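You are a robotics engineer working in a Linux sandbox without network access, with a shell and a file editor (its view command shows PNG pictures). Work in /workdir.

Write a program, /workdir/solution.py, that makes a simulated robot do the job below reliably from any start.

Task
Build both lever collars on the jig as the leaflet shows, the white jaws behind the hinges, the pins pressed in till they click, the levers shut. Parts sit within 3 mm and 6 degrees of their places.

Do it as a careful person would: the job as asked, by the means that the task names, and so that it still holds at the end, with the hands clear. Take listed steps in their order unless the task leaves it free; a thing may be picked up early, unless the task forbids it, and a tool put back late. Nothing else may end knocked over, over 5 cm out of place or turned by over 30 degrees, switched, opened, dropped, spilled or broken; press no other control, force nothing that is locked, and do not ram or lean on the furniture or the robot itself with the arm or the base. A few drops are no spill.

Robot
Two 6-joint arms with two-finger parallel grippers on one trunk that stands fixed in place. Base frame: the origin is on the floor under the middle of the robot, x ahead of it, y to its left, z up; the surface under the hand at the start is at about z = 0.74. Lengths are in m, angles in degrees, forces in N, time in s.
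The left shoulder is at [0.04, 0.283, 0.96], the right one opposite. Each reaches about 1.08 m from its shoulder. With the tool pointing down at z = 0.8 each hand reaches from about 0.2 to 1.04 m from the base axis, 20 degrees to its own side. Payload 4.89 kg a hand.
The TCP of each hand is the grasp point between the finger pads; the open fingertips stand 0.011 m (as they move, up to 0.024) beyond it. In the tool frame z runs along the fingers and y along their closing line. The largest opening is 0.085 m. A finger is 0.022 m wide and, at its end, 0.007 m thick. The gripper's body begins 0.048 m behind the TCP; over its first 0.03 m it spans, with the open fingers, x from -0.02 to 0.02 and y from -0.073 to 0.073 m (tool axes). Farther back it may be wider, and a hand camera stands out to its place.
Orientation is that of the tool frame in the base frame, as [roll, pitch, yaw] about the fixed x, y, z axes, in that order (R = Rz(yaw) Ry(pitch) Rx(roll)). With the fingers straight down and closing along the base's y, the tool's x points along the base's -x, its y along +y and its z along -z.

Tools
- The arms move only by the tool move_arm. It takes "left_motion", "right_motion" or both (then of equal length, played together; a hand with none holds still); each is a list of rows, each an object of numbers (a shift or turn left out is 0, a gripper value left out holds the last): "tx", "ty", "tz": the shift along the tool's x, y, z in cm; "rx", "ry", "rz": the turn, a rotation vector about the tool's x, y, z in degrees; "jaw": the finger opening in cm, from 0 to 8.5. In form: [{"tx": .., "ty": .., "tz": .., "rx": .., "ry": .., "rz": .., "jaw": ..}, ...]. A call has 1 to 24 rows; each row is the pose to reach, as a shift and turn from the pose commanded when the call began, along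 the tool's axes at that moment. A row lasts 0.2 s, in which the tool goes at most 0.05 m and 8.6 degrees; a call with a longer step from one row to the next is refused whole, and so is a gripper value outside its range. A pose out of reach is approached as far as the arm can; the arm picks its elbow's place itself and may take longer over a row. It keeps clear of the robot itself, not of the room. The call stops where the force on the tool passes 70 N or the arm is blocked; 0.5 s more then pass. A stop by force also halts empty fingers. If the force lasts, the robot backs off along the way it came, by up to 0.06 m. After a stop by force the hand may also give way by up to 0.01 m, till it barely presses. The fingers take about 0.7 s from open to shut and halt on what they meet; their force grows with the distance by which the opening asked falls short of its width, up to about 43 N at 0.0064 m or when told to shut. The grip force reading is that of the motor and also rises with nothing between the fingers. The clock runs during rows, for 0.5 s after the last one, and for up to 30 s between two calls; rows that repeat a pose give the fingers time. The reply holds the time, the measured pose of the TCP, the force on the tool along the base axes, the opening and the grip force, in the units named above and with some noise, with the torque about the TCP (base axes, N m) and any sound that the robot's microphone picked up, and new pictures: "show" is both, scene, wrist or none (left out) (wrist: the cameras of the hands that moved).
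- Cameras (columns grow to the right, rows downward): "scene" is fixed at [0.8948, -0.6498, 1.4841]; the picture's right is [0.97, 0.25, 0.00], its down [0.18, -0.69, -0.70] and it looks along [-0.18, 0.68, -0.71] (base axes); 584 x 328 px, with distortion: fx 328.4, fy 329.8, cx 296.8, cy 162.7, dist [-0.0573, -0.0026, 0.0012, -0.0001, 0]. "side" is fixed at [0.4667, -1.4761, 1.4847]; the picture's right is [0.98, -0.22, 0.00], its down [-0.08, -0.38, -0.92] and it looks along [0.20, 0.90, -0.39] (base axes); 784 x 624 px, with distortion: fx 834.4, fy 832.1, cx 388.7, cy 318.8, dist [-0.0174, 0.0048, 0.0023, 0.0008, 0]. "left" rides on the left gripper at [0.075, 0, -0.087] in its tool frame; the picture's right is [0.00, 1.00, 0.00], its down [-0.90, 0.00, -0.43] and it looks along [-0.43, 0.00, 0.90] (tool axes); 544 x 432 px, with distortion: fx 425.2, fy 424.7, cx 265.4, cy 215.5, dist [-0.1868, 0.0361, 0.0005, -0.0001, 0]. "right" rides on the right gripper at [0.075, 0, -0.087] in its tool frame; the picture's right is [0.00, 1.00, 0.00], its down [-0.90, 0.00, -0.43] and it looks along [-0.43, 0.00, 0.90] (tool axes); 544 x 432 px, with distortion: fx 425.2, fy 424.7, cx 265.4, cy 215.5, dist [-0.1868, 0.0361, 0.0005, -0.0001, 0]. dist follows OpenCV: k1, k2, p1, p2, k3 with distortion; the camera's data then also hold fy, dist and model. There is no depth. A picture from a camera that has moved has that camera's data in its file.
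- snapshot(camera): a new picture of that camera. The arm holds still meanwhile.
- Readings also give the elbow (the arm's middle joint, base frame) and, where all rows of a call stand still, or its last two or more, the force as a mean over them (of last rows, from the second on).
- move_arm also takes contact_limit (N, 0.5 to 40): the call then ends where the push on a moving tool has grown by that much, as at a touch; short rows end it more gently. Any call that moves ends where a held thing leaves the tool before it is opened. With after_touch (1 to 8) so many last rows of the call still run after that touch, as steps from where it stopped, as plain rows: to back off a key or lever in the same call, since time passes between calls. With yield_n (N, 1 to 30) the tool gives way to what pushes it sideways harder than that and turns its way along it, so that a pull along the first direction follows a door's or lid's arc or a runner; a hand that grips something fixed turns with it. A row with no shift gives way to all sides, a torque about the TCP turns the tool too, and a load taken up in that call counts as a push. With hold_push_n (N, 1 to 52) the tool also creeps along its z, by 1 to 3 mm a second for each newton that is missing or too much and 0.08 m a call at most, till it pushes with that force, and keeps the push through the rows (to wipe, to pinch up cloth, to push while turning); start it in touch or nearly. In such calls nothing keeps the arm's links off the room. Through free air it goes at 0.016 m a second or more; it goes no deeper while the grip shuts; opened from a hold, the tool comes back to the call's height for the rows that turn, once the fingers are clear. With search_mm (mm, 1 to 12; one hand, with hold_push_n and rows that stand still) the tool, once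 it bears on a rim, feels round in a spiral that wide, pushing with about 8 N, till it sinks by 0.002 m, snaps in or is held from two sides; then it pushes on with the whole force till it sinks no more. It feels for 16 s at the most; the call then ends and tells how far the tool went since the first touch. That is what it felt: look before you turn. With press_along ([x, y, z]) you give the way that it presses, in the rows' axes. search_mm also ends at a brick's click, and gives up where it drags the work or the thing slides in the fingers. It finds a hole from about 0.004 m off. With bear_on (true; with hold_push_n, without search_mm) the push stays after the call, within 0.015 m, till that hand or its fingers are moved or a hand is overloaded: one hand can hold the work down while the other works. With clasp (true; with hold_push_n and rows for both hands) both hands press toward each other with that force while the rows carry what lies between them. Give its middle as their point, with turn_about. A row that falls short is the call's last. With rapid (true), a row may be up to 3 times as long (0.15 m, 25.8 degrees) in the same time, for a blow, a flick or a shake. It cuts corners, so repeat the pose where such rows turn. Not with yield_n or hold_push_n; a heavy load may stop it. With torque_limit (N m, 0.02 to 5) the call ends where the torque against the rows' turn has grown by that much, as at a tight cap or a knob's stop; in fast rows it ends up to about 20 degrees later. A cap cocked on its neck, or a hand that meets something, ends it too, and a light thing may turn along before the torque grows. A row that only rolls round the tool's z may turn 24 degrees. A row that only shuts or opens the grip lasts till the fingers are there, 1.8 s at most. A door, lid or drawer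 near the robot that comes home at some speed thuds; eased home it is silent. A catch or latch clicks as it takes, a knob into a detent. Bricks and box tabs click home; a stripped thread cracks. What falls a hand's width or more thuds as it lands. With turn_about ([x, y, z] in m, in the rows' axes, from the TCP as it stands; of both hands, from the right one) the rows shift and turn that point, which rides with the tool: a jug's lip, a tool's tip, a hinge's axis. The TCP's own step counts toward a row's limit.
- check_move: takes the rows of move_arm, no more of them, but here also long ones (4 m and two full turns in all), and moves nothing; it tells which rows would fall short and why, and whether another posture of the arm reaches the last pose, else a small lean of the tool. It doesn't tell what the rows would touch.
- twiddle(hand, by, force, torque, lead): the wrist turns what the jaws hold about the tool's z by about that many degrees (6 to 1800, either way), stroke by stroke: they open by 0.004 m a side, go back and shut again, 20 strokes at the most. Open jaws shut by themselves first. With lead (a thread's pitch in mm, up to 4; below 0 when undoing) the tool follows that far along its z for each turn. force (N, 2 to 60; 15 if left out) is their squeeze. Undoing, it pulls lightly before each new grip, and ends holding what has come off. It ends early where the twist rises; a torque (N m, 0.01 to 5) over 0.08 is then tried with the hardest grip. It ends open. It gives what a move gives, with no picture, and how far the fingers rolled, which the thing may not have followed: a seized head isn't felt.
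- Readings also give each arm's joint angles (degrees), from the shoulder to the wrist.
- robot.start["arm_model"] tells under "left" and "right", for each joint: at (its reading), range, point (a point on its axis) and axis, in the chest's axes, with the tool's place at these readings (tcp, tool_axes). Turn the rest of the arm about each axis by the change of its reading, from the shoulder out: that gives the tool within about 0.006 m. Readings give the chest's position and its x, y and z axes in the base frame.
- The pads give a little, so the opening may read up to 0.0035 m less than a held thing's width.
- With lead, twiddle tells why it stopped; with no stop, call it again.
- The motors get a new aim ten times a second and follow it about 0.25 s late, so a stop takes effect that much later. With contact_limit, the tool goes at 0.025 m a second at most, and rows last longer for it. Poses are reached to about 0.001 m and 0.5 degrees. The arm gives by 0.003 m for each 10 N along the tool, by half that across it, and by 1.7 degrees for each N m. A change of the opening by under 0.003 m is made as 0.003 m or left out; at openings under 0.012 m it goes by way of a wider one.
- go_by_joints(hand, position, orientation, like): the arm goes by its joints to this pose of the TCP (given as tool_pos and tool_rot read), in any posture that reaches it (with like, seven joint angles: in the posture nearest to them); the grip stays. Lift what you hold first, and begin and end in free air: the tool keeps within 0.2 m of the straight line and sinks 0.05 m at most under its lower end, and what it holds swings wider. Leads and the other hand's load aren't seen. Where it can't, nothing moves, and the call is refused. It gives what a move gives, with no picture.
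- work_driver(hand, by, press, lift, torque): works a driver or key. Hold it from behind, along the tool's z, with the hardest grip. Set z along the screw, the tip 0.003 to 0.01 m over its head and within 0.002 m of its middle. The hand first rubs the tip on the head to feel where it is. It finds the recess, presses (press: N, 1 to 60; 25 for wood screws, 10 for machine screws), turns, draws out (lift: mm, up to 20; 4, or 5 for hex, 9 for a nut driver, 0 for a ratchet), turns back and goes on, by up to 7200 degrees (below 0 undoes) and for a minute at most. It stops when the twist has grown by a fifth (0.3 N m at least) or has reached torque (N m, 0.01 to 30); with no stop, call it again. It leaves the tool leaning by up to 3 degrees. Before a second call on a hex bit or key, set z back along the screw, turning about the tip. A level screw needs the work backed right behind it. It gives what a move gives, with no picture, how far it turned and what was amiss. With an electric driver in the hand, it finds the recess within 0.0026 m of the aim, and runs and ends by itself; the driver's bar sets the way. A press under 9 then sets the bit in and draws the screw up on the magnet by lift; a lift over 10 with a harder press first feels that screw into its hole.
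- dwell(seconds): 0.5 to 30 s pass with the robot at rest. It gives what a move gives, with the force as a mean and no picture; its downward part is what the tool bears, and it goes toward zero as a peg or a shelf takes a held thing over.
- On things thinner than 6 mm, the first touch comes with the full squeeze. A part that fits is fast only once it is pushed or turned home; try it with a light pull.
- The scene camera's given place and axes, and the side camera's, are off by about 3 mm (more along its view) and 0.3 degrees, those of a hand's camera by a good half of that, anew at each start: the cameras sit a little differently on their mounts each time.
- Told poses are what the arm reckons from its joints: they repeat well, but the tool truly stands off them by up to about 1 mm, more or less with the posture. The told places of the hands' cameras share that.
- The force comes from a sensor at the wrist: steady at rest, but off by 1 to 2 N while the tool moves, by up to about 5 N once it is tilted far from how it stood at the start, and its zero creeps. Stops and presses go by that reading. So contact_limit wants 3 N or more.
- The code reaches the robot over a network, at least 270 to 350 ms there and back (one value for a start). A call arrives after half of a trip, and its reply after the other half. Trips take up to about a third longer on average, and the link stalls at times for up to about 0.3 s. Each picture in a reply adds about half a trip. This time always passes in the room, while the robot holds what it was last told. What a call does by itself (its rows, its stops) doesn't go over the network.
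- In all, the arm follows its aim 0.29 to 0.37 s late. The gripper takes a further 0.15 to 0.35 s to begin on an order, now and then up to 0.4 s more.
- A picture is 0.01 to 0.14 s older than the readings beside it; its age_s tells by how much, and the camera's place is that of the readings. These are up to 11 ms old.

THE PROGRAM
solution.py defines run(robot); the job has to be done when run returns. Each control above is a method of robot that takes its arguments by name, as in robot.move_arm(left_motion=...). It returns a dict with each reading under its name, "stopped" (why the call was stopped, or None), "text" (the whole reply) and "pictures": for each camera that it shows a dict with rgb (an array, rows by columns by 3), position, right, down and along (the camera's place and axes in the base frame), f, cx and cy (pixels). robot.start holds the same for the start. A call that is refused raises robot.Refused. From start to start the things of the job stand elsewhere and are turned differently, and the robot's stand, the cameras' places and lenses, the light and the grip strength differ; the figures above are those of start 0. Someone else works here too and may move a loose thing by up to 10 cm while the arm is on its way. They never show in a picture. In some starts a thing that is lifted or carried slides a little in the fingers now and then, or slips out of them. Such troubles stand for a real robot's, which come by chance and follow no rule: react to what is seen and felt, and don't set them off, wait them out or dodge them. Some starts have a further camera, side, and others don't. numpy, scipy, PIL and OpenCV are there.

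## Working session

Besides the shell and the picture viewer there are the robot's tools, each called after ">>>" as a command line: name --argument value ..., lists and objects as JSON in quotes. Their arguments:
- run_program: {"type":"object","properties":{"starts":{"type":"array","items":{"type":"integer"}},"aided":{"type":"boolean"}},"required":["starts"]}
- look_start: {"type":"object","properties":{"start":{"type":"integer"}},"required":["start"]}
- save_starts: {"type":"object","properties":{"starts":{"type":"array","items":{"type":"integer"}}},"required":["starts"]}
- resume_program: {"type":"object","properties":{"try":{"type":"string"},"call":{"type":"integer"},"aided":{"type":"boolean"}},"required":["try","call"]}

Start 0 reads:
time: 0.0
left_tool_pos: [0.6171, 0.2027, 1.0664]
left_tool_rot: [-180.0, 0.0, 179.8]
left_ft_force: [0.0, 0.0, 0.0]
left_wrist_torque: [0.0, 0.0, 0.0]
left_grip_width: 0.0853
left_gripper_force: 0.1
left_joint angles: [8.3, 13.1, 0.0, 86.5, 99.6, 90.0, 8.2]
left_elbow: [0.154, 0.3991, 1.374]
right_tool_pos: [0.6786, -0.3295, 1.0106]
right_tool_rot: [180.0, 0.0, 179.9]
right_ft_force: [0.0, 0.0, 0.0]
right_wrist_torque: [0.0, 0.0, 0.0]
right_grip_width: 0.0853
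right_gripper_force: 0.1
right_joint angles: [-4.0, 18.5, 0.0, 87.9, 106.3, 90.0, -4.0]
right_elbow: [0.1951, -0.4232, 1.363]
chest position: [0.0001, 0.0, 0.96]
chest axes: [[1.0, -0.0002, 0.0], [0.0002, 1.0, 0.0], [0.0, 0.0, 1.0]]
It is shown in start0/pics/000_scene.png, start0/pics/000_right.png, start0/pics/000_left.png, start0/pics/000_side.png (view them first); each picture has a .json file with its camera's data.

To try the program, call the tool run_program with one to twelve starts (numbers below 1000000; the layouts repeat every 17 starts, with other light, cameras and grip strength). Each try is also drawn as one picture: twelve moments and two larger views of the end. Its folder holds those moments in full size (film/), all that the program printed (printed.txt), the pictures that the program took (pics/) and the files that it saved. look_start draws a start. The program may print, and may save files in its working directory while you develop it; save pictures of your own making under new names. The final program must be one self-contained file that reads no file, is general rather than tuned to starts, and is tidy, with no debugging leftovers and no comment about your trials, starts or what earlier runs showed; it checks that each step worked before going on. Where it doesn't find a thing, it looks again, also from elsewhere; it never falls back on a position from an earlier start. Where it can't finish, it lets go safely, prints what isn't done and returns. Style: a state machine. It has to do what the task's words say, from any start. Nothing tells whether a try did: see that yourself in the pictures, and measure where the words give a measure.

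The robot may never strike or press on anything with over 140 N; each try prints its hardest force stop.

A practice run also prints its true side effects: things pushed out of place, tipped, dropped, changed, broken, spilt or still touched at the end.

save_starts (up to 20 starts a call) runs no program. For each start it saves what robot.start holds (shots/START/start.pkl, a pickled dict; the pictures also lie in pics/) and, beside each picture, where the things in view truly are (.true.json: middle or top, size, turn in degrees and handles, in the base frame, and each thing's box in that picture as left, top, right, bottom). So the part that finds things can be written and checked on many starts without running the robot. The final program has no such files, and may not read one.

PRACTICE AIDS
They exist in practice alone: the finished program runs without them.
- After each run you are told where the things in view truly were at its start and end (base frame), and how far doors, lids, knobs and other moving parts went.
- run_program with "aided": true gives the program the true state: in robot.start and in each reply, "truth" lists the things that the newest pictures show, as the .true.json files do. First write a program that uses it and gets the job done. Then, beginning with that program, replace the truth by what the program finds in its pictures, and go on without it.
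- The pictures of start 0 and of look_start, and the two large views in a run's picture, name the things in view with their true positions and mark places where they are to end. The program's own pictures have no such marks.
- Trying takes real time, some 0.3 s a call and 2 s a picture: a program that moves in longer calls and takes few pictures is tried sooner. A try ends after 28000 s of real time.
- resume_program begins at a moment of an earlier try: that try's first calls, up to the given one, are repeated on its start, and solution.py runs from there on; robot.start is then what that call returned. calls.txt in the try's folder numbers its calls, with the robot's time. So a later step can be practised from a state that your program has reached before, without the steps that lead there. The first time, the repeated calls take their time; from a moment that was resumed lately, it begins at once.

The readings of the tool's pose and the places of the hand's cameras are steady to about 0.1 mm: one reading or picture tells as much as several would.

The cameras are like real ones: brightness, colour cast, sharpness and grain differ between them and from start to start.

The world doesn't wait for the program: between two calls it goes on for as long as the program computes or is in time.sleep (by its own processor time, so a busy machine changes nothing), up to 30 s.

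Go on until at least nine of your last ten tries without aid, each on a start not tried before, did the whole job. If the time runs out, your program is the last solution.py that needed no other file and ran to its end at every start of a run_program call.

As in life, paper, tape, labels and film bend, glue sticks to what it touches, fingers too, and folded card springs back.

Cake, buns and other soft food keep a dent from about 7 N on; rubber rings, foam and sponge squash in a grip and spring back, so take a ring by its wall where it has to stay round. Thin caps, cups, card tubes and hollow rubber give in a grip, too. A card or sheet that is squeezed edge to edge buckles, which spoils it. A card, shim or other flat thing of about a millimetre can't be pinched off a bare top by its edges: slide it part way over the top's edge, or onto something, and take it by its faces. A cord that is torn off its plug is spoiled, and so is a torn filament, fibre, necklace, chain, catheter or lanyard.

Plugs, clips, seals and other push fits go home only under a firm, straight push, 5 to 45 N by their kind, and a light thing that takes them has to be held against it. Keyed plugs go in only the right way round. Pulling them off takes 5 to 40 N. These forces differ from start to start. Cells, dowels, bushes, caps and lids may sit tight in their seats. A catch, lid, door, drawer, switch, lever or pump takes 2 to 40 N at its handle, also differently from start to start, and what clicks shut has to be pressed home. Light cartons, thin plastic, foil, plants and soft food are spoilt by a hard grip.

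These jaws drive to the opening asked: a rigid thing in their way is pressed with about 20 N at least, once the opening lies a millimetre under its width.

```bash
cd /workdir; ls -laR . | head -50; cat start0/pics/*.json; nproc; free -g; python3 -V
```

```text
.:
total 16
drwxr-xr-x  4 agent agent 4096 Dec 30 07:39 .
drwxr-xr-x 22 root  root  4096 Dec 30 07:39 ..
drwxr-xr-x  2 agent agent 4096 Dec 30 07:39 pics
drwxr-xr-x  3 agent agent 4096 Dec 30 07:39 start0

./pics:
total 8
drwxr-xr-x 2 agent agent 4096 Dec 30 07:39 .
drwxr-xr-x 4 agent agent 4096 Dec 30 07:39 ..

./start0:
total 12
drwxr-xr-x 3 agent agent 4096 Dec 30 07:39 .
drwxr-xr-x 4 agent agent 4096 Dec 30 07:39 ..
drwxr-xr-x 2 agent agent 4096 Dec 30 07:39 pics

./start0/pics:
total 1584
drwxr-xr-x 2 agent agent   4096 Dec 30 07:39 .
drwxr-xr-x 3 agent agent   4096 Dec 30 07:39 ..
-rw-r--r-- 1 agent agent    269 Jan  1  1970 000_left.json
-rw-r--r-- 1 agent agent 281269 Jan  1  1970 000_left.png
-rw-r--r-- 1 agent agent    273 Jan  1  1970 000_right.json
-rw-r--r-- 1 agent agent 300007 Jan  1  1970 000_right.png
-rw-r--r-- 1 agent agent    275 Jan  1  1970 000_scene.json
-rw-r--r-- 1 agent agent 282692 Jan  1  1970 000_scene.png
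-rw-r--r-- 1 agent agent    273 Jan  1  1970 000_side.json
-rw-r--r-- 1 agent agent 720995 Jan  1  1970 000_side.png
{"position": [0.5422, 0.203, 1.1535], "right": [0.0033, 1.0, 0.0], "down": [0.903, -0.0029, 0.4296], "along": [0.4296, -0.0014, -0.903], "f": 425.2, "cx": 265.4, "cy": 215.5, "fy": 424.7, "dist": [-0.1868, 0.0361, 0.0005, -0.0001, 0], "model": "radial", "age_s": 0.035}{"position": [0.6024, -0.329, 1.098], "right": [0.0018, 1.0, -0.0007], "down": [0.903, -0.0013, 0.4295], "along": [0.4295, -0.0014, -0.903], "f": 425.2, "cx": 265.4, "cy": 215.5, "fy": 424.7, "dist": [-0.1868, 0.0361, 0.0005, -0.0001, 0], "model": "radial", "age_s": 0.038}{"position": [0.8948, -0.6498, 1.4841], "right": [0.968, 0.251, 0.0], "down": [0.179, -0.6904, -0.7009], "along": [-0.1759, 0.6785, -0.7133], "f": 328.4, "cx": 296.8, "cy": 162.7, "fy": 329.8, "dist": [-0.0573, -0.0026, 0.0012, -0.0001, 0], "model": "radial", "age_s": 0.114}{"position": [0.4667, -1.4761, 1.4847], "right": [0.9756, -0.2196, 0.0], "down": [-0.0848, -0.3766, -0.9225], "along": [0.2026, 0.9, -0.386], "f": 834.4, "cx": 388.7, "cy": 318.8, "fy": 832.1, "dist": [-0.0174, 0.0048, 0.0023, 0.0008, 0], "model": "radial", "age_s": 0.096}2
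               total        used        free      shared  buff/cache   available
Mem:               3           0           3           0           0           3
Swap:              0           0           0
Python 3.13.15
```

View /workdir/start0/pics/000_scene.png

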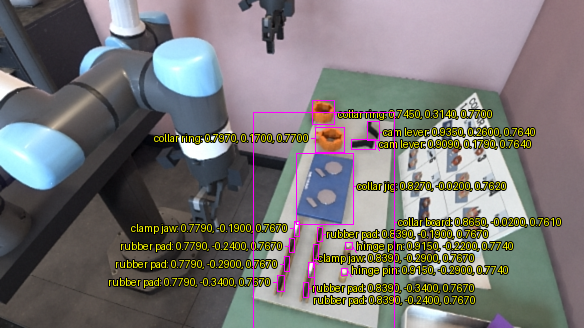

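View /workdir/start0/pics/000_right.png

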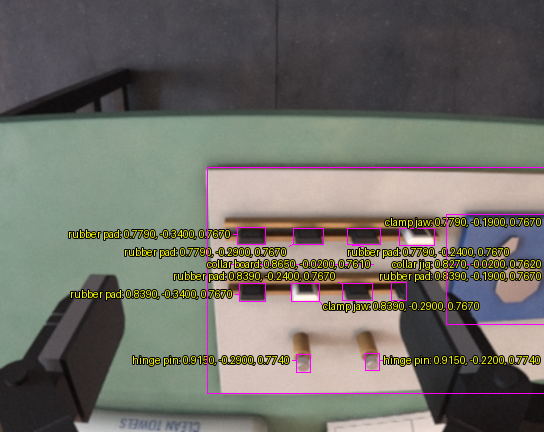

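View /workdir/start0/pics/000_left.png

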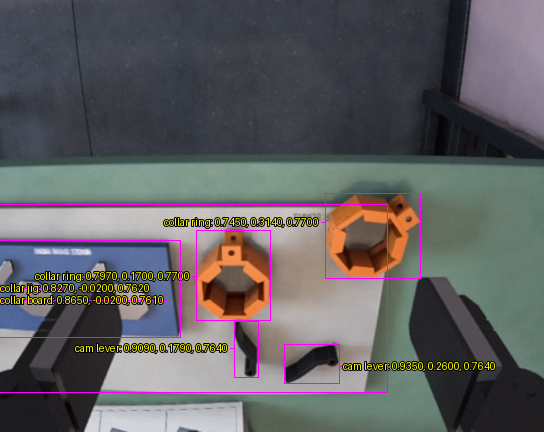

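View /workdir/start0/pics/000_side.png

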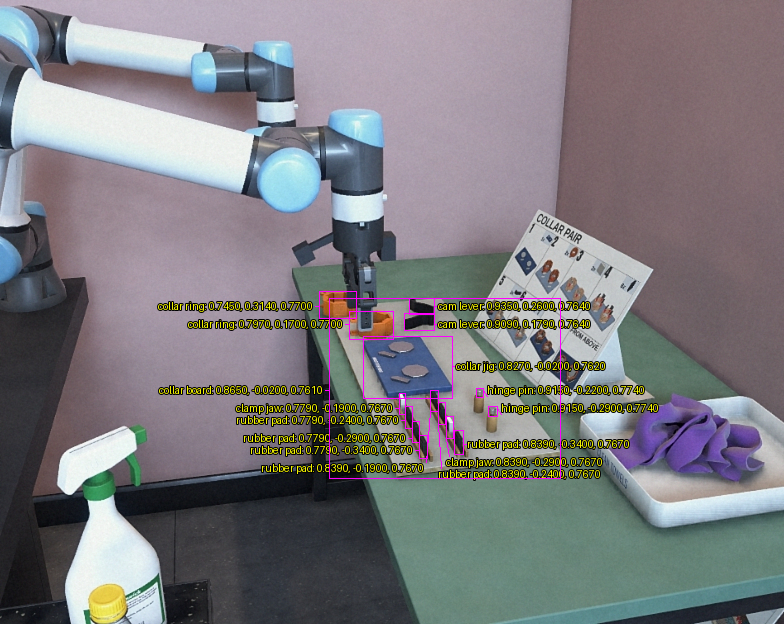

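>>> save_starts --starts '[0,1,2,3,4,5,6,7,8,9,10,11,12,13,14,15,16]'

```text
shots/0: start.pkl, pics/000_scene.true.json, pics/000_right.true.json, pics/000_left.true.json, pics/000_side.true.json
shots/1: start.pkl, pics/000_scene.true.json, pics/000_right.true.json, pics/000_left.true.json, pics/000_side.true.json
shots/2: start.pkl, pics/000_scene.true.json, pics/000_right.true.json, pics/000_left.true.json, pics/000_side.true.json
shots/3: start.pkl, pics/000_scene.true.json, pics/000_right.true.json, pics/000_left.true.json, pics/000_side.true.json
shots/4: start.pkl, pics/000_scene.true.json, pics/000_right.true.json, pics/000_left.true.json, pics/000_side.true.json
shots/5: start.pkl, pics/000_scene.true.json, pics/000_right.true.json, pics/000_left.true.json, pics/000_side.true.json
shots/6: start.pkl, pics/000_scene.true.json, pics/000_right.true.json, pics/000_left.true.json, pics/000_side.true.json
shots/7: start.pkl, pics/000_scene.true.json, pics/000_right.true.json, pics/000_left.true.json, pics/000_side.true.json
shots/8: start.pkl, pics/000_scene.true.json, pics/000_right.true.json, pics/000_left.true.json, pics/000_side.true.json
shots/9: start.pkl, pics/000_scene.true.json, pics/000_right.true.json, pics/000_left.true.json, pics/000_side.true.json
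shots/10: start.pkl, pics/000_scene.true.json, pics/000_right.true.json, pics/000_left.true.json, pics/000_side.true.json
shots/11: start.pkl, pics/000_scene.true.json, pics/000_right.true.json, pics/000_left.true.json, pics/000_side.true.json
shots/12: start.pkl, pics/000_scene.true.json, pics/000_right.true.json, pics/000_left.true.json, pics/000_side.true.json
shots/13: start.pkl, pics/000_scene.true.json, pics/000_right.true.json, pics/000_left.true.json, pics/000_side.true.json
shots/14: start.pkl, pics/000_scene.true.json, pics/000_right.true.json, pics/000_left.true.json, pics/000_side.true.json
shots/15: start.pkl, pics/000_scene.true.json, pics/000_right.true.json, pics/000_left.true.json, pics/000_side.true.json
shots/16: start.pkl, pics/000_scene.true.json, pics/000_right.true.json, pics/000_left.true.json, pics/000_side.true.json
```

```bash
cd /workdir; ls shots/0 shots/0/pics; cat shots/0/pics/000_scene.true.json; python3 -c "
import pickle
s=pickle.load(open('shots/0/start.pkl','rb'))
for k,v in s.items():
    if k=='pictures':
        for c,p in v.items(): print(c,{a:(b if a!='rgb' else b.shape) for a,b in p.items()})
    else: print(k,v)
"
```

```text
shots/0:
pics
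start.pkl

shots/0/pics:
000_left.json
000_left.png
000_left.true.json
000_right.json
000_right.png
000_right.true.json
000_scene.json
000_scene.png
000_scene.true.json
000_side.json
000_side.png
000_side.true.json
{"time_s": 0.0, "things": [{"name": "collar ring", "centre": [0.797, 0.17, 0.77], "size": [0.092, 0.075, 0.036], "yaw": 180.0, "tilt": 0, "foot_top_z": [0.752, 0.788], "box": [315, 127, 344, 152]}, {"name": "clamp jaw", "centre": [0.779, -0.19, 0.767], "size": [0.007, 0.025, 0.031], "yaw": 0.0, "tilt": 0, "foot_top_z": [0.752, 0.783], "box": [294, 221, 299, 236]}, {"name": "rubber pad", "centre": [0.779, -0.24, 0.767], "size": [0.007, 0.025, 0.031], "yaw": 0.0, "tilt": 0, "foot_top_z": [0.752, 0.783], "box": [289, 238, 294, 252]}, {"name": "rubber pad", "centre": [0.779, -0.29, 0.767], "size": [0.007, 0.025, 0.031], "yaw": 0.0, "tilt": 0, "foot_top_z": [0.752, 0.783], "box": [284, 256, 289, 271]}, {"name": "rubber pad", "centre": [0.779, -0.34, 0.767], "size": [0.007, 0.025, 0.031], "yaw": 0.0, "tilt": 0, "foot_top_z": [0.752, 0.783], "box": [277, 275, 284, 291]}, {"name": "cam lever", "centre": [0.909, 0.179, 0.764], "size": [0.044, 0.064, 0.025], "yaw": 72.0, "tilt": 0, "foot_top_z": [0.752, 0.777], "box": [351, 139, 375, 149]}, {"name": "collar ring", "centre": [0.745, 0.314, 0.77], "size": [0.092, 0.075, 0.036], "yaw": 128.0, "tilt": 0, "foot_top_z": [0.752, 0.788], "box": [312, 100, 334, 124]}, {"name": "clamp jaw", "centre": [0.839, -0.29, 0.767], "size": [0.007, 0.025, 0.031], "yaw": 0.0, "tilt": 0, "foot_top_z": [0.752, 0.783], "box": [308, 262, 314, 277]}, {"name": "rubber pad", "centre": [0.839, -0.34, 0.767], "size": [0.007, 0.025, 0.031], "yaw": 0.0, "tilt": 0, "foot_top_z": [0.752, 0.783], "box": [303, 282, 308, 297]}, {"name": "rubber pad", "centre":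 [0.839, -0.19, 0.767], "size": [0.007, 0.025, 0.031], "yaw": 0.0, "tilt": 0, "foot_top_z": [0.752, 0.783], "box": [317, 227, 322, 241]}, {"name": "rubber pad", "centre": [0.839, -0.24, 0.767], "size": [0.007, 0.025, 0.031], "yaw": 0.0, "tilt": 0, "foot_top_z": [0.752, 0.783], "box": [313, 244, 318, 259]}, {"name": "cam lever", "centre": [0.935, 0.26, 0.764], "size": [0.044, 0.064, 0.025], "yaw": 180.0, "tilt": 0, "foot_top_z": [0.752, 0.777], "box": [367, 121, 379, 140]}, {"name": "hinge pin", "centre": [0.915, -0.22, 0.774], "size": [0.012, 0.012, 0.044], "yaw": -90.0, "tilt": 0, "foot_top_z": [0.752, 0.796], "box": [345, 242, 352, 249]}, {"name": "hinge pin", "centre": [0.915, -0.29, 0.774], "size": [0.012, 0.012, 0.044], "yaw": -90.0, "tilt": 0, "foot_top_z": [0.752, 0.796], "box": [341, 268, 347, 275]}, {"name": "collar jig", "centre": [0.827, -0.02, 0.762], "size": [0.24, 0.125, 0.019], "yaw": -90.0, "tilt": 0, "foot_top_z": [0.752, 0.771], "box": [296, 153, 353, 224]}, {"name": "collar board", "centre": [0.865, -0.02, 0.761], "size": [0.72, 0.28, 0.042], "yaw": -90.0, "tilt": 0, "foot_top_z": [0.74, 0.782], "box": [253, 112, 394, 330]}]}stopped None
text time: 0.0
left_tool_pos: [0.6171, 0.2027, 1.0664]
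left_tool_rot: [-180.0, 0.0, 179.8]
left_ft_force: [0.0, 0.0, 0.0]
left_wrist_torque: [0.0, 0.0, 0.0]
left_grip_width: 0.0853
left_gripper_force: 0.1
left_joint angles: [8.3, 13.1, 0.0, 86.5, 99.6, 90.0, 8.2]
left_elbow: [0.154, 0.3991, 1.374]
right_tool_pos: [0.6786, -0.3295, 1.0106]
right_tool_rot: [180.0, 0.0, 179.9]
right_ft_force: [0.0, 0.0, 0.0]
right_wrist_torque: [0.0, 0.0, 0.0]
right_grip_width: 0.0853
right_gripper_force: 0.1
right_joint angles: [-4.0, 18.5, 0.0, 87.9, 106.3, 90.0, -4.0]
right_elbow: [0.1951, -0.4232, 1.363]
chest position: [0.0001, 0.0, 0.96]
chest axes: [[1.0, -0.0002, 0.0], [0.0002, 1.0, 0.0], [0.0, 0.0, 1.0]]
time 0.0
left_tool_pos [0.6171, 0.2027, 1.0664]
left_tool_rot [-180.0, 0.0, 179.8]
left_ft_force [0.0, 0.0, 0.0]
left_wrist_torque [0.0, 0.0, 0.0]
left_grip_width 0.0853
left_gripper_force 0.1
left_joint angles [8.3, 13.1, 0.0, 86.5, 99.6, 90.0, 8.2]
left_elbow [0.154, 0.3991, 1.374]
right_tool_pos [0.6786, -0.3295, 1.0106]
right_tool_rot [180.0, 0.0, 179.9]
right_ft_force [0.0, 0.0, 0.0]
right_wrist_torque [0.0, 0.0, 0.0]
right_grip_width 0.0853
right_gripper_force 0.1
right_joint angles [-4.0, 18.5, 0.0, 87.9, 106.3, 90.0, -4.0]
right_elbow [0.1951, -0.4232, 1.363]
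chest position [0.0001, 0.0, 0.96]
chest axes [[1.0, -0.0002, 0.0], [0.0002, 1.0, 0.0], [0.0, 0.0, 1.0]]
scene {'position': array([ 0.8948, -0.6498,  1.4841]), 'right': array([0.968, 0.251, 0.   ]), 'down': array([ 0.179 , -0.6904, -0.7009]), 'along': array([-0.1759,  0.6785, -0.7133]), 'f': 328.4, 'cx': 296.8, 'cy': 162.7, 'fy': 329.8, 'dist': array([-0.0573, -0.0026,  0.0012, -0.0001,  0.    ]), 'model': 'radial', 'age_s': 0.114, 'rgb': (328, 584, 3)}
right {'position': array([ 0.6024, -0.329 ,  1.098 ]), 'right': array([ 1.8e-03,  1.0e+00, -7.0e-04]), 'down': array([ 0.903 , -0.0013,  0.4295]), 'along': array([ 0.4295, -0.0014, -0.903 ]), 'f': 425.2, 'cx': 265.4, 'cy': 215.5, 'fy': 424.7, 'dist': array([-1.868e-01,  3.610e-02,  5.000e-04, -1.000e-04,  0.000e+00]), 'model': 'radial', 'age_s': 0.038, 'rgb': (432, 544, 3)}
left {'position': array([0.5422, 0.203 , 1.1535]), 'right': array([0.0033, 1.    , 0.    ]), 'down': array([ 0.903 , -0.0029,  0.4296]), 'along': array([ 0.4296, -0.0014, -0.903 ]), 'f': 425.2, 'cx': 265.4, 'cy': 215.5, 'fy': 424.7, 'dist': array([-1.868e-01,  3.610e-02,  5.000e-04, -1.000e-04,  0.000e+00]), 'model': 'radial', 'age_s': 0.035, 'rgb': (432, 544, 3)}
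side {'position': array([ 0.4667, -1.4761,  1.4847]), 'right': array([ 0.9756, -0.2196,  0.    ]), 'down': array([-0.0848, -0.3766, -0.9225]), 'along': array([ 0.2026,  0.9   , -0.386 ]), 'f': 834.4, 'cx': 388.7, 'cy': 318.8, 'fy': 832.1, 'dist': array([-0.0174,  0.0048,  0.0023,  0.0008,  0.    ]), 'model': 'radial', 'age_s': 0.096, 'rgb': (624, 784, 3)}
arm_model {'left': {'at': [8.35, 13.1, 0.0, 86.51, 99.59, 90.01, 8.21], 'range': [[-170.0, 170.0], [-95.0, 112.0], [0.0, 0.0], [2.0, 164.0], [-66.0, 273.0], [-170.0, 170.0], [-175.0, 175.0]], 'point': [[0.06, 0.42, 0.0], [0.04, 0.2835, 0.0], [0.04, 0.2835, 0.0], [0.1543, 0.3991, 0.4139], [0.5367, 0.343, 0.3485], [0.5183, 0.2173, 0.3485], [0.6172, 0.2028, 0.2485]], 'axis': [[0.0, 0.0, -1.0], [0.1452, 0.9894, 0.0], [0.0, 0.0, 0.0], [0.1452, 0.9894, 0.0], [-0.1452, -0.9894, 0.0], [0.9894, -0.1452, -0.0004], [0.0003, -0.0002, 1.0]], 'slides': [False, False, False, False, False, False, False], 'tcp': [0.6171, 0.2028, 0.1064], 'tool_axes': [[-1.0, 0.0025, 0.0003], [0.0025, 1.0, 0.0002], [-0.0003, 0.0002, -1.0]]}, 'right': {'at': [-4.03, 18.49, 0.0, 87.88, 106.35, 90.01, -3.98], 'range': [[-170.0, 170.0], [-95.0, 112.0], [0.0, 0.0], [2.0, 164.0], [-66.0, 273.0], [-170.0, 170.0], [-175.0, 175.0]], 'point': [[0.06, -0.42, 0.0], [0.0697, -0.2823, 0.0], [0.0697, -0.2823, 0.0], [0.1949, -0.4225, 0.4031], [0.5701, -0.4489, 0.2926], [0.579, -0.3222, 0.2926], [0.6788, -0.3293, 0.1926]], 'axis': [[0.0, 0.0, 1.0], [0.0702, 0.9975, 0.0], [0.0, 0.0, 0.0], [0.0702, 0.9975, 0.0], [-0.0702, -0.9975, 0.0], [-0.9975, 0.0702, 0.0003], [-0.0003, -0.0002, -1.0]], 'slides': [False, False, False, False, False, False, False], 'tcp': [0.6787, -0.3293, 0.0505], 'tool_axes': [[-1.0, 0.0008, 0.0003], [0.0008, 1.0, -0.0002], [-0.0003, -0.0002, -1.0]]}}
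```

```bash
cd /workdir; python3 -c "
import json,glob
for s in range(17):
    T={}
    for f in glob.glob(f'shots/{s}/pics/*.true.json'):
        d=json.load(open(f))
        L=d if isinstance(d,list) else d.get('things',d)
        for t in L:
            T[(t['name'],tuple(t.get('middle',t.get('top'))))]=t
    print('start',s)
    for k in sorted(T):
        t=T[k]
        if 'pad' in k[0]: continue
        print('  ',{a:b for a,b in t.items() if a not in('box','size')})
" | head -80; pip list 2>/dev/null
```

```text
Traceback (most recent call last):
  File "<string>", line 9, in <module>
    T[(t['name'],tuple(t.get('middle',t.get('top'))))]=t
                 ~~~~~^^^^^^^^^^^^^^^^^^^^^^^^^^^^^^
TypeError: 'NoneType' object is not iterable
```

```bash
cd /workdir; python3 -c "
import json,glob,pickle
for s in range(17):
    T={}
    for f in glob.glob(f'shots/{s}/pics/*.true.json'):
        d=json.load(open(f))
        for t in d['things']:
            T[(t['name'],tuple(t['centre']))]=t
    st=pickle.load(open(f'shots/{s}/start.pkl','rb'))
    print('start',s, st['left_tool_pos'],st['left_tool_rot'],st['right_tool_pos'],st['right_tool_rot'], list(st['pictures']), st['pictures']['left']['rgb'].shape, st['pictures']['left']['f'])
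    for k in sorted(T):
        t=T[k]
        if 'pad' in k[0]: continue
        print('  ',t['name'],t['centre'],t['yaw'],t['size'] if 'board' in k[0] or 'jig' in k[0] else '',t['foot_top_z'])
"; python3 -c "import numpy,scipy,cv2,PIL;print(numpy.__version__,scipy.__version__,cv2.__version__,PIL.__version__)"; python3 -c "import matplotlib"; which gcc g++
```

```text
start 0 [0.6171, 0.2027, 1.0664] [-180.0, 0.0, 179.8] [0.6786, -0.3295, 1.0106] [180.0, 0.0, 179.9] ['scene', 'right', 'left', 'side'] (432, 544, 3) 425.2
   cam lever [0.909, 0.179, 0.764] 72.0  [0.752, 0.777]
   cam lever [0.935, 0.26, 0.764] 180.0  [0.752, 0.777]
   clamp jaw [0.779, -0.19, 0.767] 0.0  [0.752, 0.783]
   clamp jaw [0.839, -0.29, 0.767] 0.0  [0.752, 0.783]
   collar board [0.865, -0.02, 0.761] -90.0 [0.72, 0.28, 0.042] [0.74, 0.782]
   collar jig [0.827, -0.02, 0.762] -90.0 [0.24, 0.125, 0.019] [0.752, 0.771]
   collar ring [0.745, 0.314, 0.77] 128.0  [0.752, 0.788]
   collar ring [0.797, 0.17, 0.77] 180.0  [0.752, 0.788]
   hinge pin [0.915, -0.29, 0.774] -90.0  [0.752, 0.796]
   hinge pin [0.915, -0.22, 0.774] -90.0  [0.752, 0.796]
start 1 [0.5741, 0.2685, 1.0218] [180.0, 0.0, -180.0] [0.7047, -0.3933, 1.0288] [-179.9, 0.0, 180.0] ['scene', 'right', 'left', 'side'] (432, 544, 3) 425.2
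   cam lever [0.866, 0.352, 0.76] -42.0  [0.74, 0.781]
   cam lever [0.885, 0.16, 0.764] 180.0  [0.752, 0.777]
   clamp jaw [0.729, -0.19, 0.767] 0.0  [0.752, 0.783]
   clamp jaw [0.789, -0.29, 0.767] 0.0  [0.752, 0.783]
   collar jig [0.777, -0.02, 0.762] -90.0 [0.24, 0.125, 0.019] [0.752, 0.771]
   collar ring [0.698, 0.328, 0.77] -140.0  [0.752, 0.788]
   collar ring [0.711, 0.203, 0.77] -103.0  [0.752, 0.788]
   hinge pin [0.865, -0.29, 0.774] -90.0  [0.752, 0.796]
   hinge pin [0.865, -0.22, 0.774] -90.0  [0.752, 0.796]
start 2 [0.6011, 0.1598, 1.0509] [179.9, 0.0, -179.9] [0.6557, -0.3511, 0.9994] [-180.0, 0.0, -180.0] ['scene', 'right', 'left', 'side'] (432, 544, 3) 425.2
   cam lever [0.77, 0.255, 0.764] 143.0  [0.752, 0.777]
   cam lever [0.785, 0.105, 0.764] -64.0  [0.752, 0.777]
   clamp jaw [0.629, -0.24, 0.767] 0.0  [0.752, 0.783]
   clamp jaw [0.689, -0.34, 0.767] 0.0  [0.752, 0.783]
   collar board [0.715, -0.07, 0.761] -90.0 [0.72, 0.28, 0.042] [0.74, 0.782]
   collar jig [0.677, -0.07, 0.762] -90.0 [0.24, 0.125, 0.019] [0.752, 0.771]
   collar ring [0.598, 0.282, 0.77] 85.0  [0.752, 0.788]
   collar ring [0.661, 0.16, 0.77] 14.0  [0.752, 0.788]
   hinge pin [0.765, -0.34, 0.774] -90.0  [0.752, 0.796]
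   hinge pin [0.765, -0.27, 0.774] -90.0  [0.752, 0.796]
start 3 [0.6473, 0.1794, 1.0108] [180.0, 0.0, -179.9] [0.4892, -0.3374, 1.0218] [180.0, -0.1, 179.9] ['scene', 'right', 'left', 'side'] (432, 544, 3) 425.2
   cam lever [0.885, 0.11, 0.764] -180.0  [0.752, 0.777]
   cam lever [0.885, 0.232, 0.764] 11.0  [0.752, 0.777]
   clamp jaw [0.729, -0.24, 0.767] 0.0  [0.752, 0.783]
   clamp jaw [0.789, -0.34, 0.767] 0.0  [0.752, 0.783]
   collar board [0.815, -0.07, 0.761] -90.0 [0.72, 0.28, 0.042] [0.74, 0.782]
   collar jig [0.777, -0.07, 0.762] -90.0 [0.24, 0.125, 0.019] [0.752, 0.771]
   collar ring [0.7, 0.282, 0.77] -47.0  [0.738, 0.802]
   collar ring [0.746, 0.12, 0.77] 180.0  [0.752, 0.788]
   hinge pin [0.865, -0.34, 0.774] -90.0  [0.752, 0.796]
   hinge pin [0.865, -0.27, 0.774] -90.0  [0.752, 0.796]
start 4 [0.524, 0.1989, 1.024] [-180.0, 0.0, -179.9] [0.7238, -0.3315, 1.0019] [180.0, 0.0, -180.0] ['scene', 'right', 'left', 'side'] (432, 544, 3) 425.2
   cam lever [0.811, 0.127, 0.764] 13.0  [0.752, 0.777]
   cam lever [0.835, 0.277, 0.764] 155.0  [0.752, 0.777]
   clamp jaw [0.679, -0.24, 0.767] 0.0  [0.752, 0.783]
   clamp jaw [0.739, -0.34, 0.767] 0.0  [0.752, 0.783]
   collar board [0.765, -0.07, 0.761] -90.0 [0.72, 0.28, 0.042] [0.74, 0.782]
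   collar jig [0.727, -0.07, 0.762] -90.0 [0.24, 0.125, 0.019] [0.752, 0.771]
   collar ring [0.691, 0.144, 0.77] 123.0  [0.752, 0.788]
   collar ring [0.694, 0.304, 0.767] 138.0  [0.735, 0.799]
   hinge pin [0.815, -0.34, 0.774] -90.0  [0.752, 0.796]
   hinge pin [0.818, -0.287, 0.757] -33.0  [0.747, 0.766]
start 5 [0.6134, 0.2718, 1.0839] [-180.0, 0.0, -180.0] [0.5472, -0.2411, 1.0102] [180.0, 0.0, 179.9] ['scene', 'right', 'left', 'side'] (432, 544, 3) 425.2
   cam lever [0.935, 0.16, 0.764] 180.0  [0.752, 0.777]
   cam lever [0.946, 0.277, 0.764] -26.0  [0.752, 0.777]
   clamp jaw [0.779, -0.19, 0.767] 0.0  [0.752, 0.783]
   clamp jaw [0.839, -0.29, 0.767] 0.0  [0.752, 0.783]
   collar jig [0.827, -0.02, 0.762] -90.0 [0.24, 0.125, 0.019] [0.752, 0.771]
   collar ring [0.795, 0.349, 0.768] 179.0  [0.74, 0.796]
   collar ring [0.797, 0.17, 0.77] 180.0  [0.752, 0.788]
   hinge pin [0.915, -0.29, 0.774] -90.0  [0.752, 0.796]
   hinge pin [0.915, -0.22, 0.774] -90.0  [0.752, 0.796]
start 6 [0.5666, 0.2527, 0.9937] [180.0, 0.0, -180.0] [0.5223, -0.2041, 1.0056] [-180.0, 0.0, 179.9] ['scene', 'right', 'left', 'side'] (432, 544, 3) 425.2
   cam lever [0.834, 0.234, 0.764] 92.0  [0.752, 0.777]
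   cam lever [0.835, 0.16, 0.764] 180.0  [0.752, 0.777]
   clamp jaw [0.679, -0.19, 0.767] 0.0  [0.752, 0.783]
   clamp jaw [0.739, -0.29, 0.767] 0.0  [0.752, 0.783]
   collar board [0.765, -0.02, 0.761] -90.0 [0.72, 0.28, 0.042] [0.74, 0.782]
   collar jig [0.727, -0.02, 0.762] -90.0 [0.24, 0.125, 0.019] [0.752, 0.771]
   collar ring [0.673, 0.352, 0.767] 145.0  [0.734, 0.801]
   collar ring [0.733, 0.22, 0.77] -2.0  [0.752, 0.788]
   hinge pin [0.815, -0.22, 0.774] -90.0  [0.752, 0.796]
   hinge pin [0.825, -0.279, 0.757] 6.0  [0.747, 0.766]
start 7 [0.5826, 0.1914, 1.0359] [180.0, 0.0, -180.0] [0.5702, -0.3078, 1.0434] [180.0, 0.0, 179.9] ['scene', 'right', 'left', 'side'] (432, 544, 3) 425.2
   cam lever [0.879, 0.373, 0.75] -64.0  [0.711, 0.79]
   cam lever [0.885, 0.16, 0.764] 180.0  [0.752, 0.777]
   clamp jaw [0.729, -0.19, 0.767] 0.0  [0.752, 0.783]
   clamp jaw [0.789, -0.29, 0.767] 0.0  [0.752, 0.783]
   collar board [0.815, -0.02, 0.761] -90.0 [0.72, 0.28, 0.042] [0.74, 0.782]
   collar jig [0.777, -0.02, 0.762] -90.0 [0.24, 0.125, 0.019] [0.752, 0.771]
   collar ring [0.747, 0.17, 0.77] 180.0  [0.752, 0.788]
   collar ring [0.753, 0.299, 0.77] 3.0  [0.752, 0.788]
   hinge pin [0.865, -0.29, 0.774] -90.0  [0.752, 0.796]
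   hinge pin [0.872, -0.239, 0.757] -79.0  [0.747, 0.766]
start 8 [0.6489, 0.2192, 1.0864] [-179.9, 0.0, -180.0] [0.5707, -0.3227, 1.0505] [180.0, 0.0, -180.0] ['scene', 'right', 'left', 'side'] (432, 544, 3) 425.2
   cam lever [0.823, 0.106, 0.764] -109.0  [0.752, 0.777]
   cam lever [0.835, 0.21, 0.764] 180.0  [0.752, 0.777]
   clamp jaw [0.679, -0.24, 0.767] 0.0  [0.752, 0.783]
   clamp jaw [0.739, -0.34, 0.767] 0.0  [0.752, 0.783]
   collar board [0.765, -0.07, 0.761] -90.0 [0.72, 0.28, 0.042] [0.74, 0.782]
   collar jig [0.727, -0.07, 0.762] -90.0 [0.24, 0.125, 0.019] [0.752, 0.771]
   collar ring [0.668, 0.309, 0.767] -68.0  [0.739, 0.795]
   collar ring [0.804, 0.316, 0.765] 4.0  [0.739, 0.791]
   hinge pin [0.815, -0.34, 0.774] -90.0  [0.752, 0.796]
   hinge pin [0.815, -0.27, 0.774] -90.0  [0.752, 0.796]
start 9 [0.5203, 0.2082, 0.9957] [-179.9, 0.1, -180.0] [0.6074, -0.3582, 1.0451] [-180.0, -0.1, 179.9] ['scene', 'right', 'left', 'side'] (432, 544, 3) 425.2
   cam lever [0.835, 0.11, 0.764] -180.0  [0.752, 0.777]
   cam lever [0.835, 0.21, 0.764] -180.0  [0.752, 0.777]
   clamp jaw [0.679, -0.24, 0.767] 0.0  [0.752, 0.783]
   clamp jaw [0.739, -0.34, 0.767] 0.0  [0.752, 0.783]
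   collar board [0.765, -0.07, 0.761] -90.0 [0.72, 0.28, 0.042] [0.74, 0.782]
   collar jig [0.727, -0.07, 0.762] -90.0 [0.24, 0.125, 0.019] [0.752, 0.771]
   collar ring [0.696, 0.12, 0.77] -180.0  [0.752, 0.788]
   collar ring [0.711, 0.328, 0.765] 106.0  [0.739, 0.79]
   hinge pin [0.811, -0.251, 0.757] -128.0  [0.747, 0.766]
   hinge pin [0.815, -0.34, 0.774] -90.0  [0.752, 0.796]
start 10 [0.6525, 0.2396, 1.0799] [-180.0, 0.0, -180.0] [0.5141, -0.2233, 1.082] [-180.0, 0.1, -180.0] ['scene', 'right', 'left', 'side'] (432, 544, 3) 425.2
   cam lever [0.862, 0.361, 0.753] 84.0  [0.719, 0.788]
   cam lever [0.902, 0.169, 0.764] -115.0  [0.752, 0.777]
   clamp jaw [0.729, -0.19, 0.767] 0.0  [0.752, 0.783]
   clamp jaw [0.789, -0.29, 0.767] 0.0  [0.752, 0.783]
   collar jig [0.777, -0.02, 0.762] -90.0 [0.24, 0.125, 0.019] [0.752, 0.771]
   collar ring [0.693, 0.344, 0.767] 98.0  [0.738, 0.796]
   collar ring [0.747, 0.17, 0.77] 180.0  [0.752, 0.788]
   hinge pin [0.865, -0.22, 0.774] -90.0  [0.752, 0.796]
   hinge pin [0.881, -0.29, 0.757] -52.0  [0.747, 0.766]
start 11 [0.6703, 0.2185, 1.0102] [-179.9, -0.1, -179.9] [0.5133, -0.2248, 1.0705] [-180.0, 0.0, 179.9] ['scene', 'right', 'left', 'side'] (432, 544, 3) 425.2
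   cam lever [0.832, 0.3, 0.764] 75.0  [0.752, 0.777]
   cam lever [0.835, 0.16, 0.764] 180.0  [0.752, 0.777]
   clamp jaw [0.679, -0.19, 0.767] 0.0  [0.752, 0.783]
   clamp jaw [0.739, -0.29, 0.767] 0.0  [0.752, 0.783]
   collar board [0.765, -0.02, 0.761] -90.0 [0.72, 0.28, 0.042] [0.74, 0.782]
   collar jig [0.727, -0.02, 0.762] -90.0 [0.24, 0.125, 0.019] [0.752, 0.771]
   collar ring [0.668, 0.361, 0.766] -164.0  [0.739, 0.793]
   collar ring [0.697, 0.17, 0.77] 180.0  [0.752, 0.788]
   hinge pin [0.811, -0.273, 0.757] -173.0  [0.748, 0.766]
   hinge pin [0.815, -0.22, 0.774] -90.0  [0.752, 0.796]
start 12 [0.5396, 0.1519, 1.0466] [-180.0, 0.0, -180.0] [0.657, -0.3499, 1.087] [-179.9, 0.1, -180.0] ['scene', 'right', 'left', 'side'] (432, 544, 3) 425.2
   cam lever [0.86, 0.075, 0.764] -125.0  [0.752, 0.777]
   cam lever [0.886, 0.221, 0.764] 150.0  [0.752, 0.777]
   clamp jaw [0.729, -0.29, 0.767] 0.0  [0.752, 0.783]
   clamp jaw [0.789, -0.39, 0.767] 0.0  [0.752, 0.783]
   collar board [0.815, -0.12, 0.761] -90.0 [0.72, 0.28, 0.042] [0.74, 0.782]
   collar jig [0.777, -0.12, 0.762] -90.0 [0.24, 0.125, 0.019] [0.752, 0.771]
   collar ring [0.698, 0.182, 0.77] -61.0  [0.752, 0.788]
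   collar ring [0.746, 0.07, 0.77] -180.0  [0.752, 0.788]
   hinge pin [0.865, -0.32, 0.774] -90.0  [0.752, 0.796]
   hinge pin [0.876, -0.403, 0.757] -32.0  [0.746, 0.768]
start 13 [0.694, 0.2003, 0.9986] [180.0, 0.0, -180.0] [0.6175, -0.3008, 0.9951] [-180.0, 0.1, 179.9] ['scene', 'right', 'left', 'side'] (432, 544, 3) 425.2
   cam lever [0.893, 0.17, 0.764] 149.0  [0.752, 0.777]
   cam lever [0.913, 0.333, 0.753] 87.0  [0.715, 0.79]
   clamp jaw [0.729, -0.19, 0.767] 0.0  [0.752, 0.783]
   clamp jaw [0.789, -0.29, 0.767] 0.0  [0.752, 0.783]
   collar board [0.815, -0.02, 0.761] -90.0 [0.72, 0.28, 0.042] [0.74, 0.782]
   collar jig [0.777, -0.02, 0.762] -90.0 [0.24, 0.125, 0.019] [0.752, 0.771]
   collar ring [0.691, 0.204, 0.77] 172.0  [0.752, 0.788]
   collar ring [0.731, 0.358, 0.766] 50.0  [0.736, 0.797]
   hinge pin [0.865, -0.29, 0.774] -90.0  [0.752, 0.796]
   hinge pin [0.865, -0.22, 0.774] -90.0  [0.752, 0.796]
start 14 [0.5851, 0.1023, 1.0855] [-180.0, 0.0, 180.0] [0.5488, -0.412, 1.0243] [-180.0, 0.0, -179.9] ['scene', 'right', 'left', 'side'] (432, 544, 3) 425.2
   cam lever [0.916, 0.062, 0.764] -19.0  [0.752, 0.777]
   cam lever [0.924, 0.264, 0.746] 179.0  [0.711, 0.781]
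   clamp jaw [0.779, -0.29, 0.767] 0.0  [0.752, 0.783]
   clamp jaw [0.839, -0.39, 0.767] 0.0  [0.752, 0.783]
   collar ring [0.77, 0.078, 0.77] 87.0  [0.752, 0.788]
   collar ring [0.946, 0.153, 0.77] 179.0  [0.752, 0.788]
   hinge pin [0.915, -0.39, 0.774] -90.0  [0.752, 0.796]
   hinge pin [0.915, -0.32, 0.774] -90.0  [0.752, 0.796]
2.3.5 1.16.1 4.12.0 12.3.0Traceback (most recent call last):
  File "<string>", line 14, in <module>
    print('  ',t['name'],t['centre'],t['yaw'],t['size'] if 'board' in k[0] or 'jig' in k[0] else '',t['foot_top_z'])
                                     ~^^^^^^^
KeyError: 'yaw'
Traceback (most recent call last):
  File "<string>", line 1, in <module>
    import matplotlib
ModuleNotFoundError: No module named 'matplotlib'
which: no gcc in (/usr/local/sbin:/usr/local/bin:/usr/sbin:/usr/bin:/sbin:/bin)
which: no g++ in (/usr/local/sbin:/usr/local/bin:/usr/sbin:/usr/bin:/sbin:/bin)
```

```bash
cd /workdir; mkdir -p v; python3 -c "
import cv2,numpy as np
im=cv2.imread('shots/0/pics/000_side.png')
cv2.imwrite('v/a.png',cv2.resize(im[200:490,300:680],None,fx=3.5,fy=3.5,interpolation=cv2.INTER_CUBIC))
"
```

```text
(no output)
```

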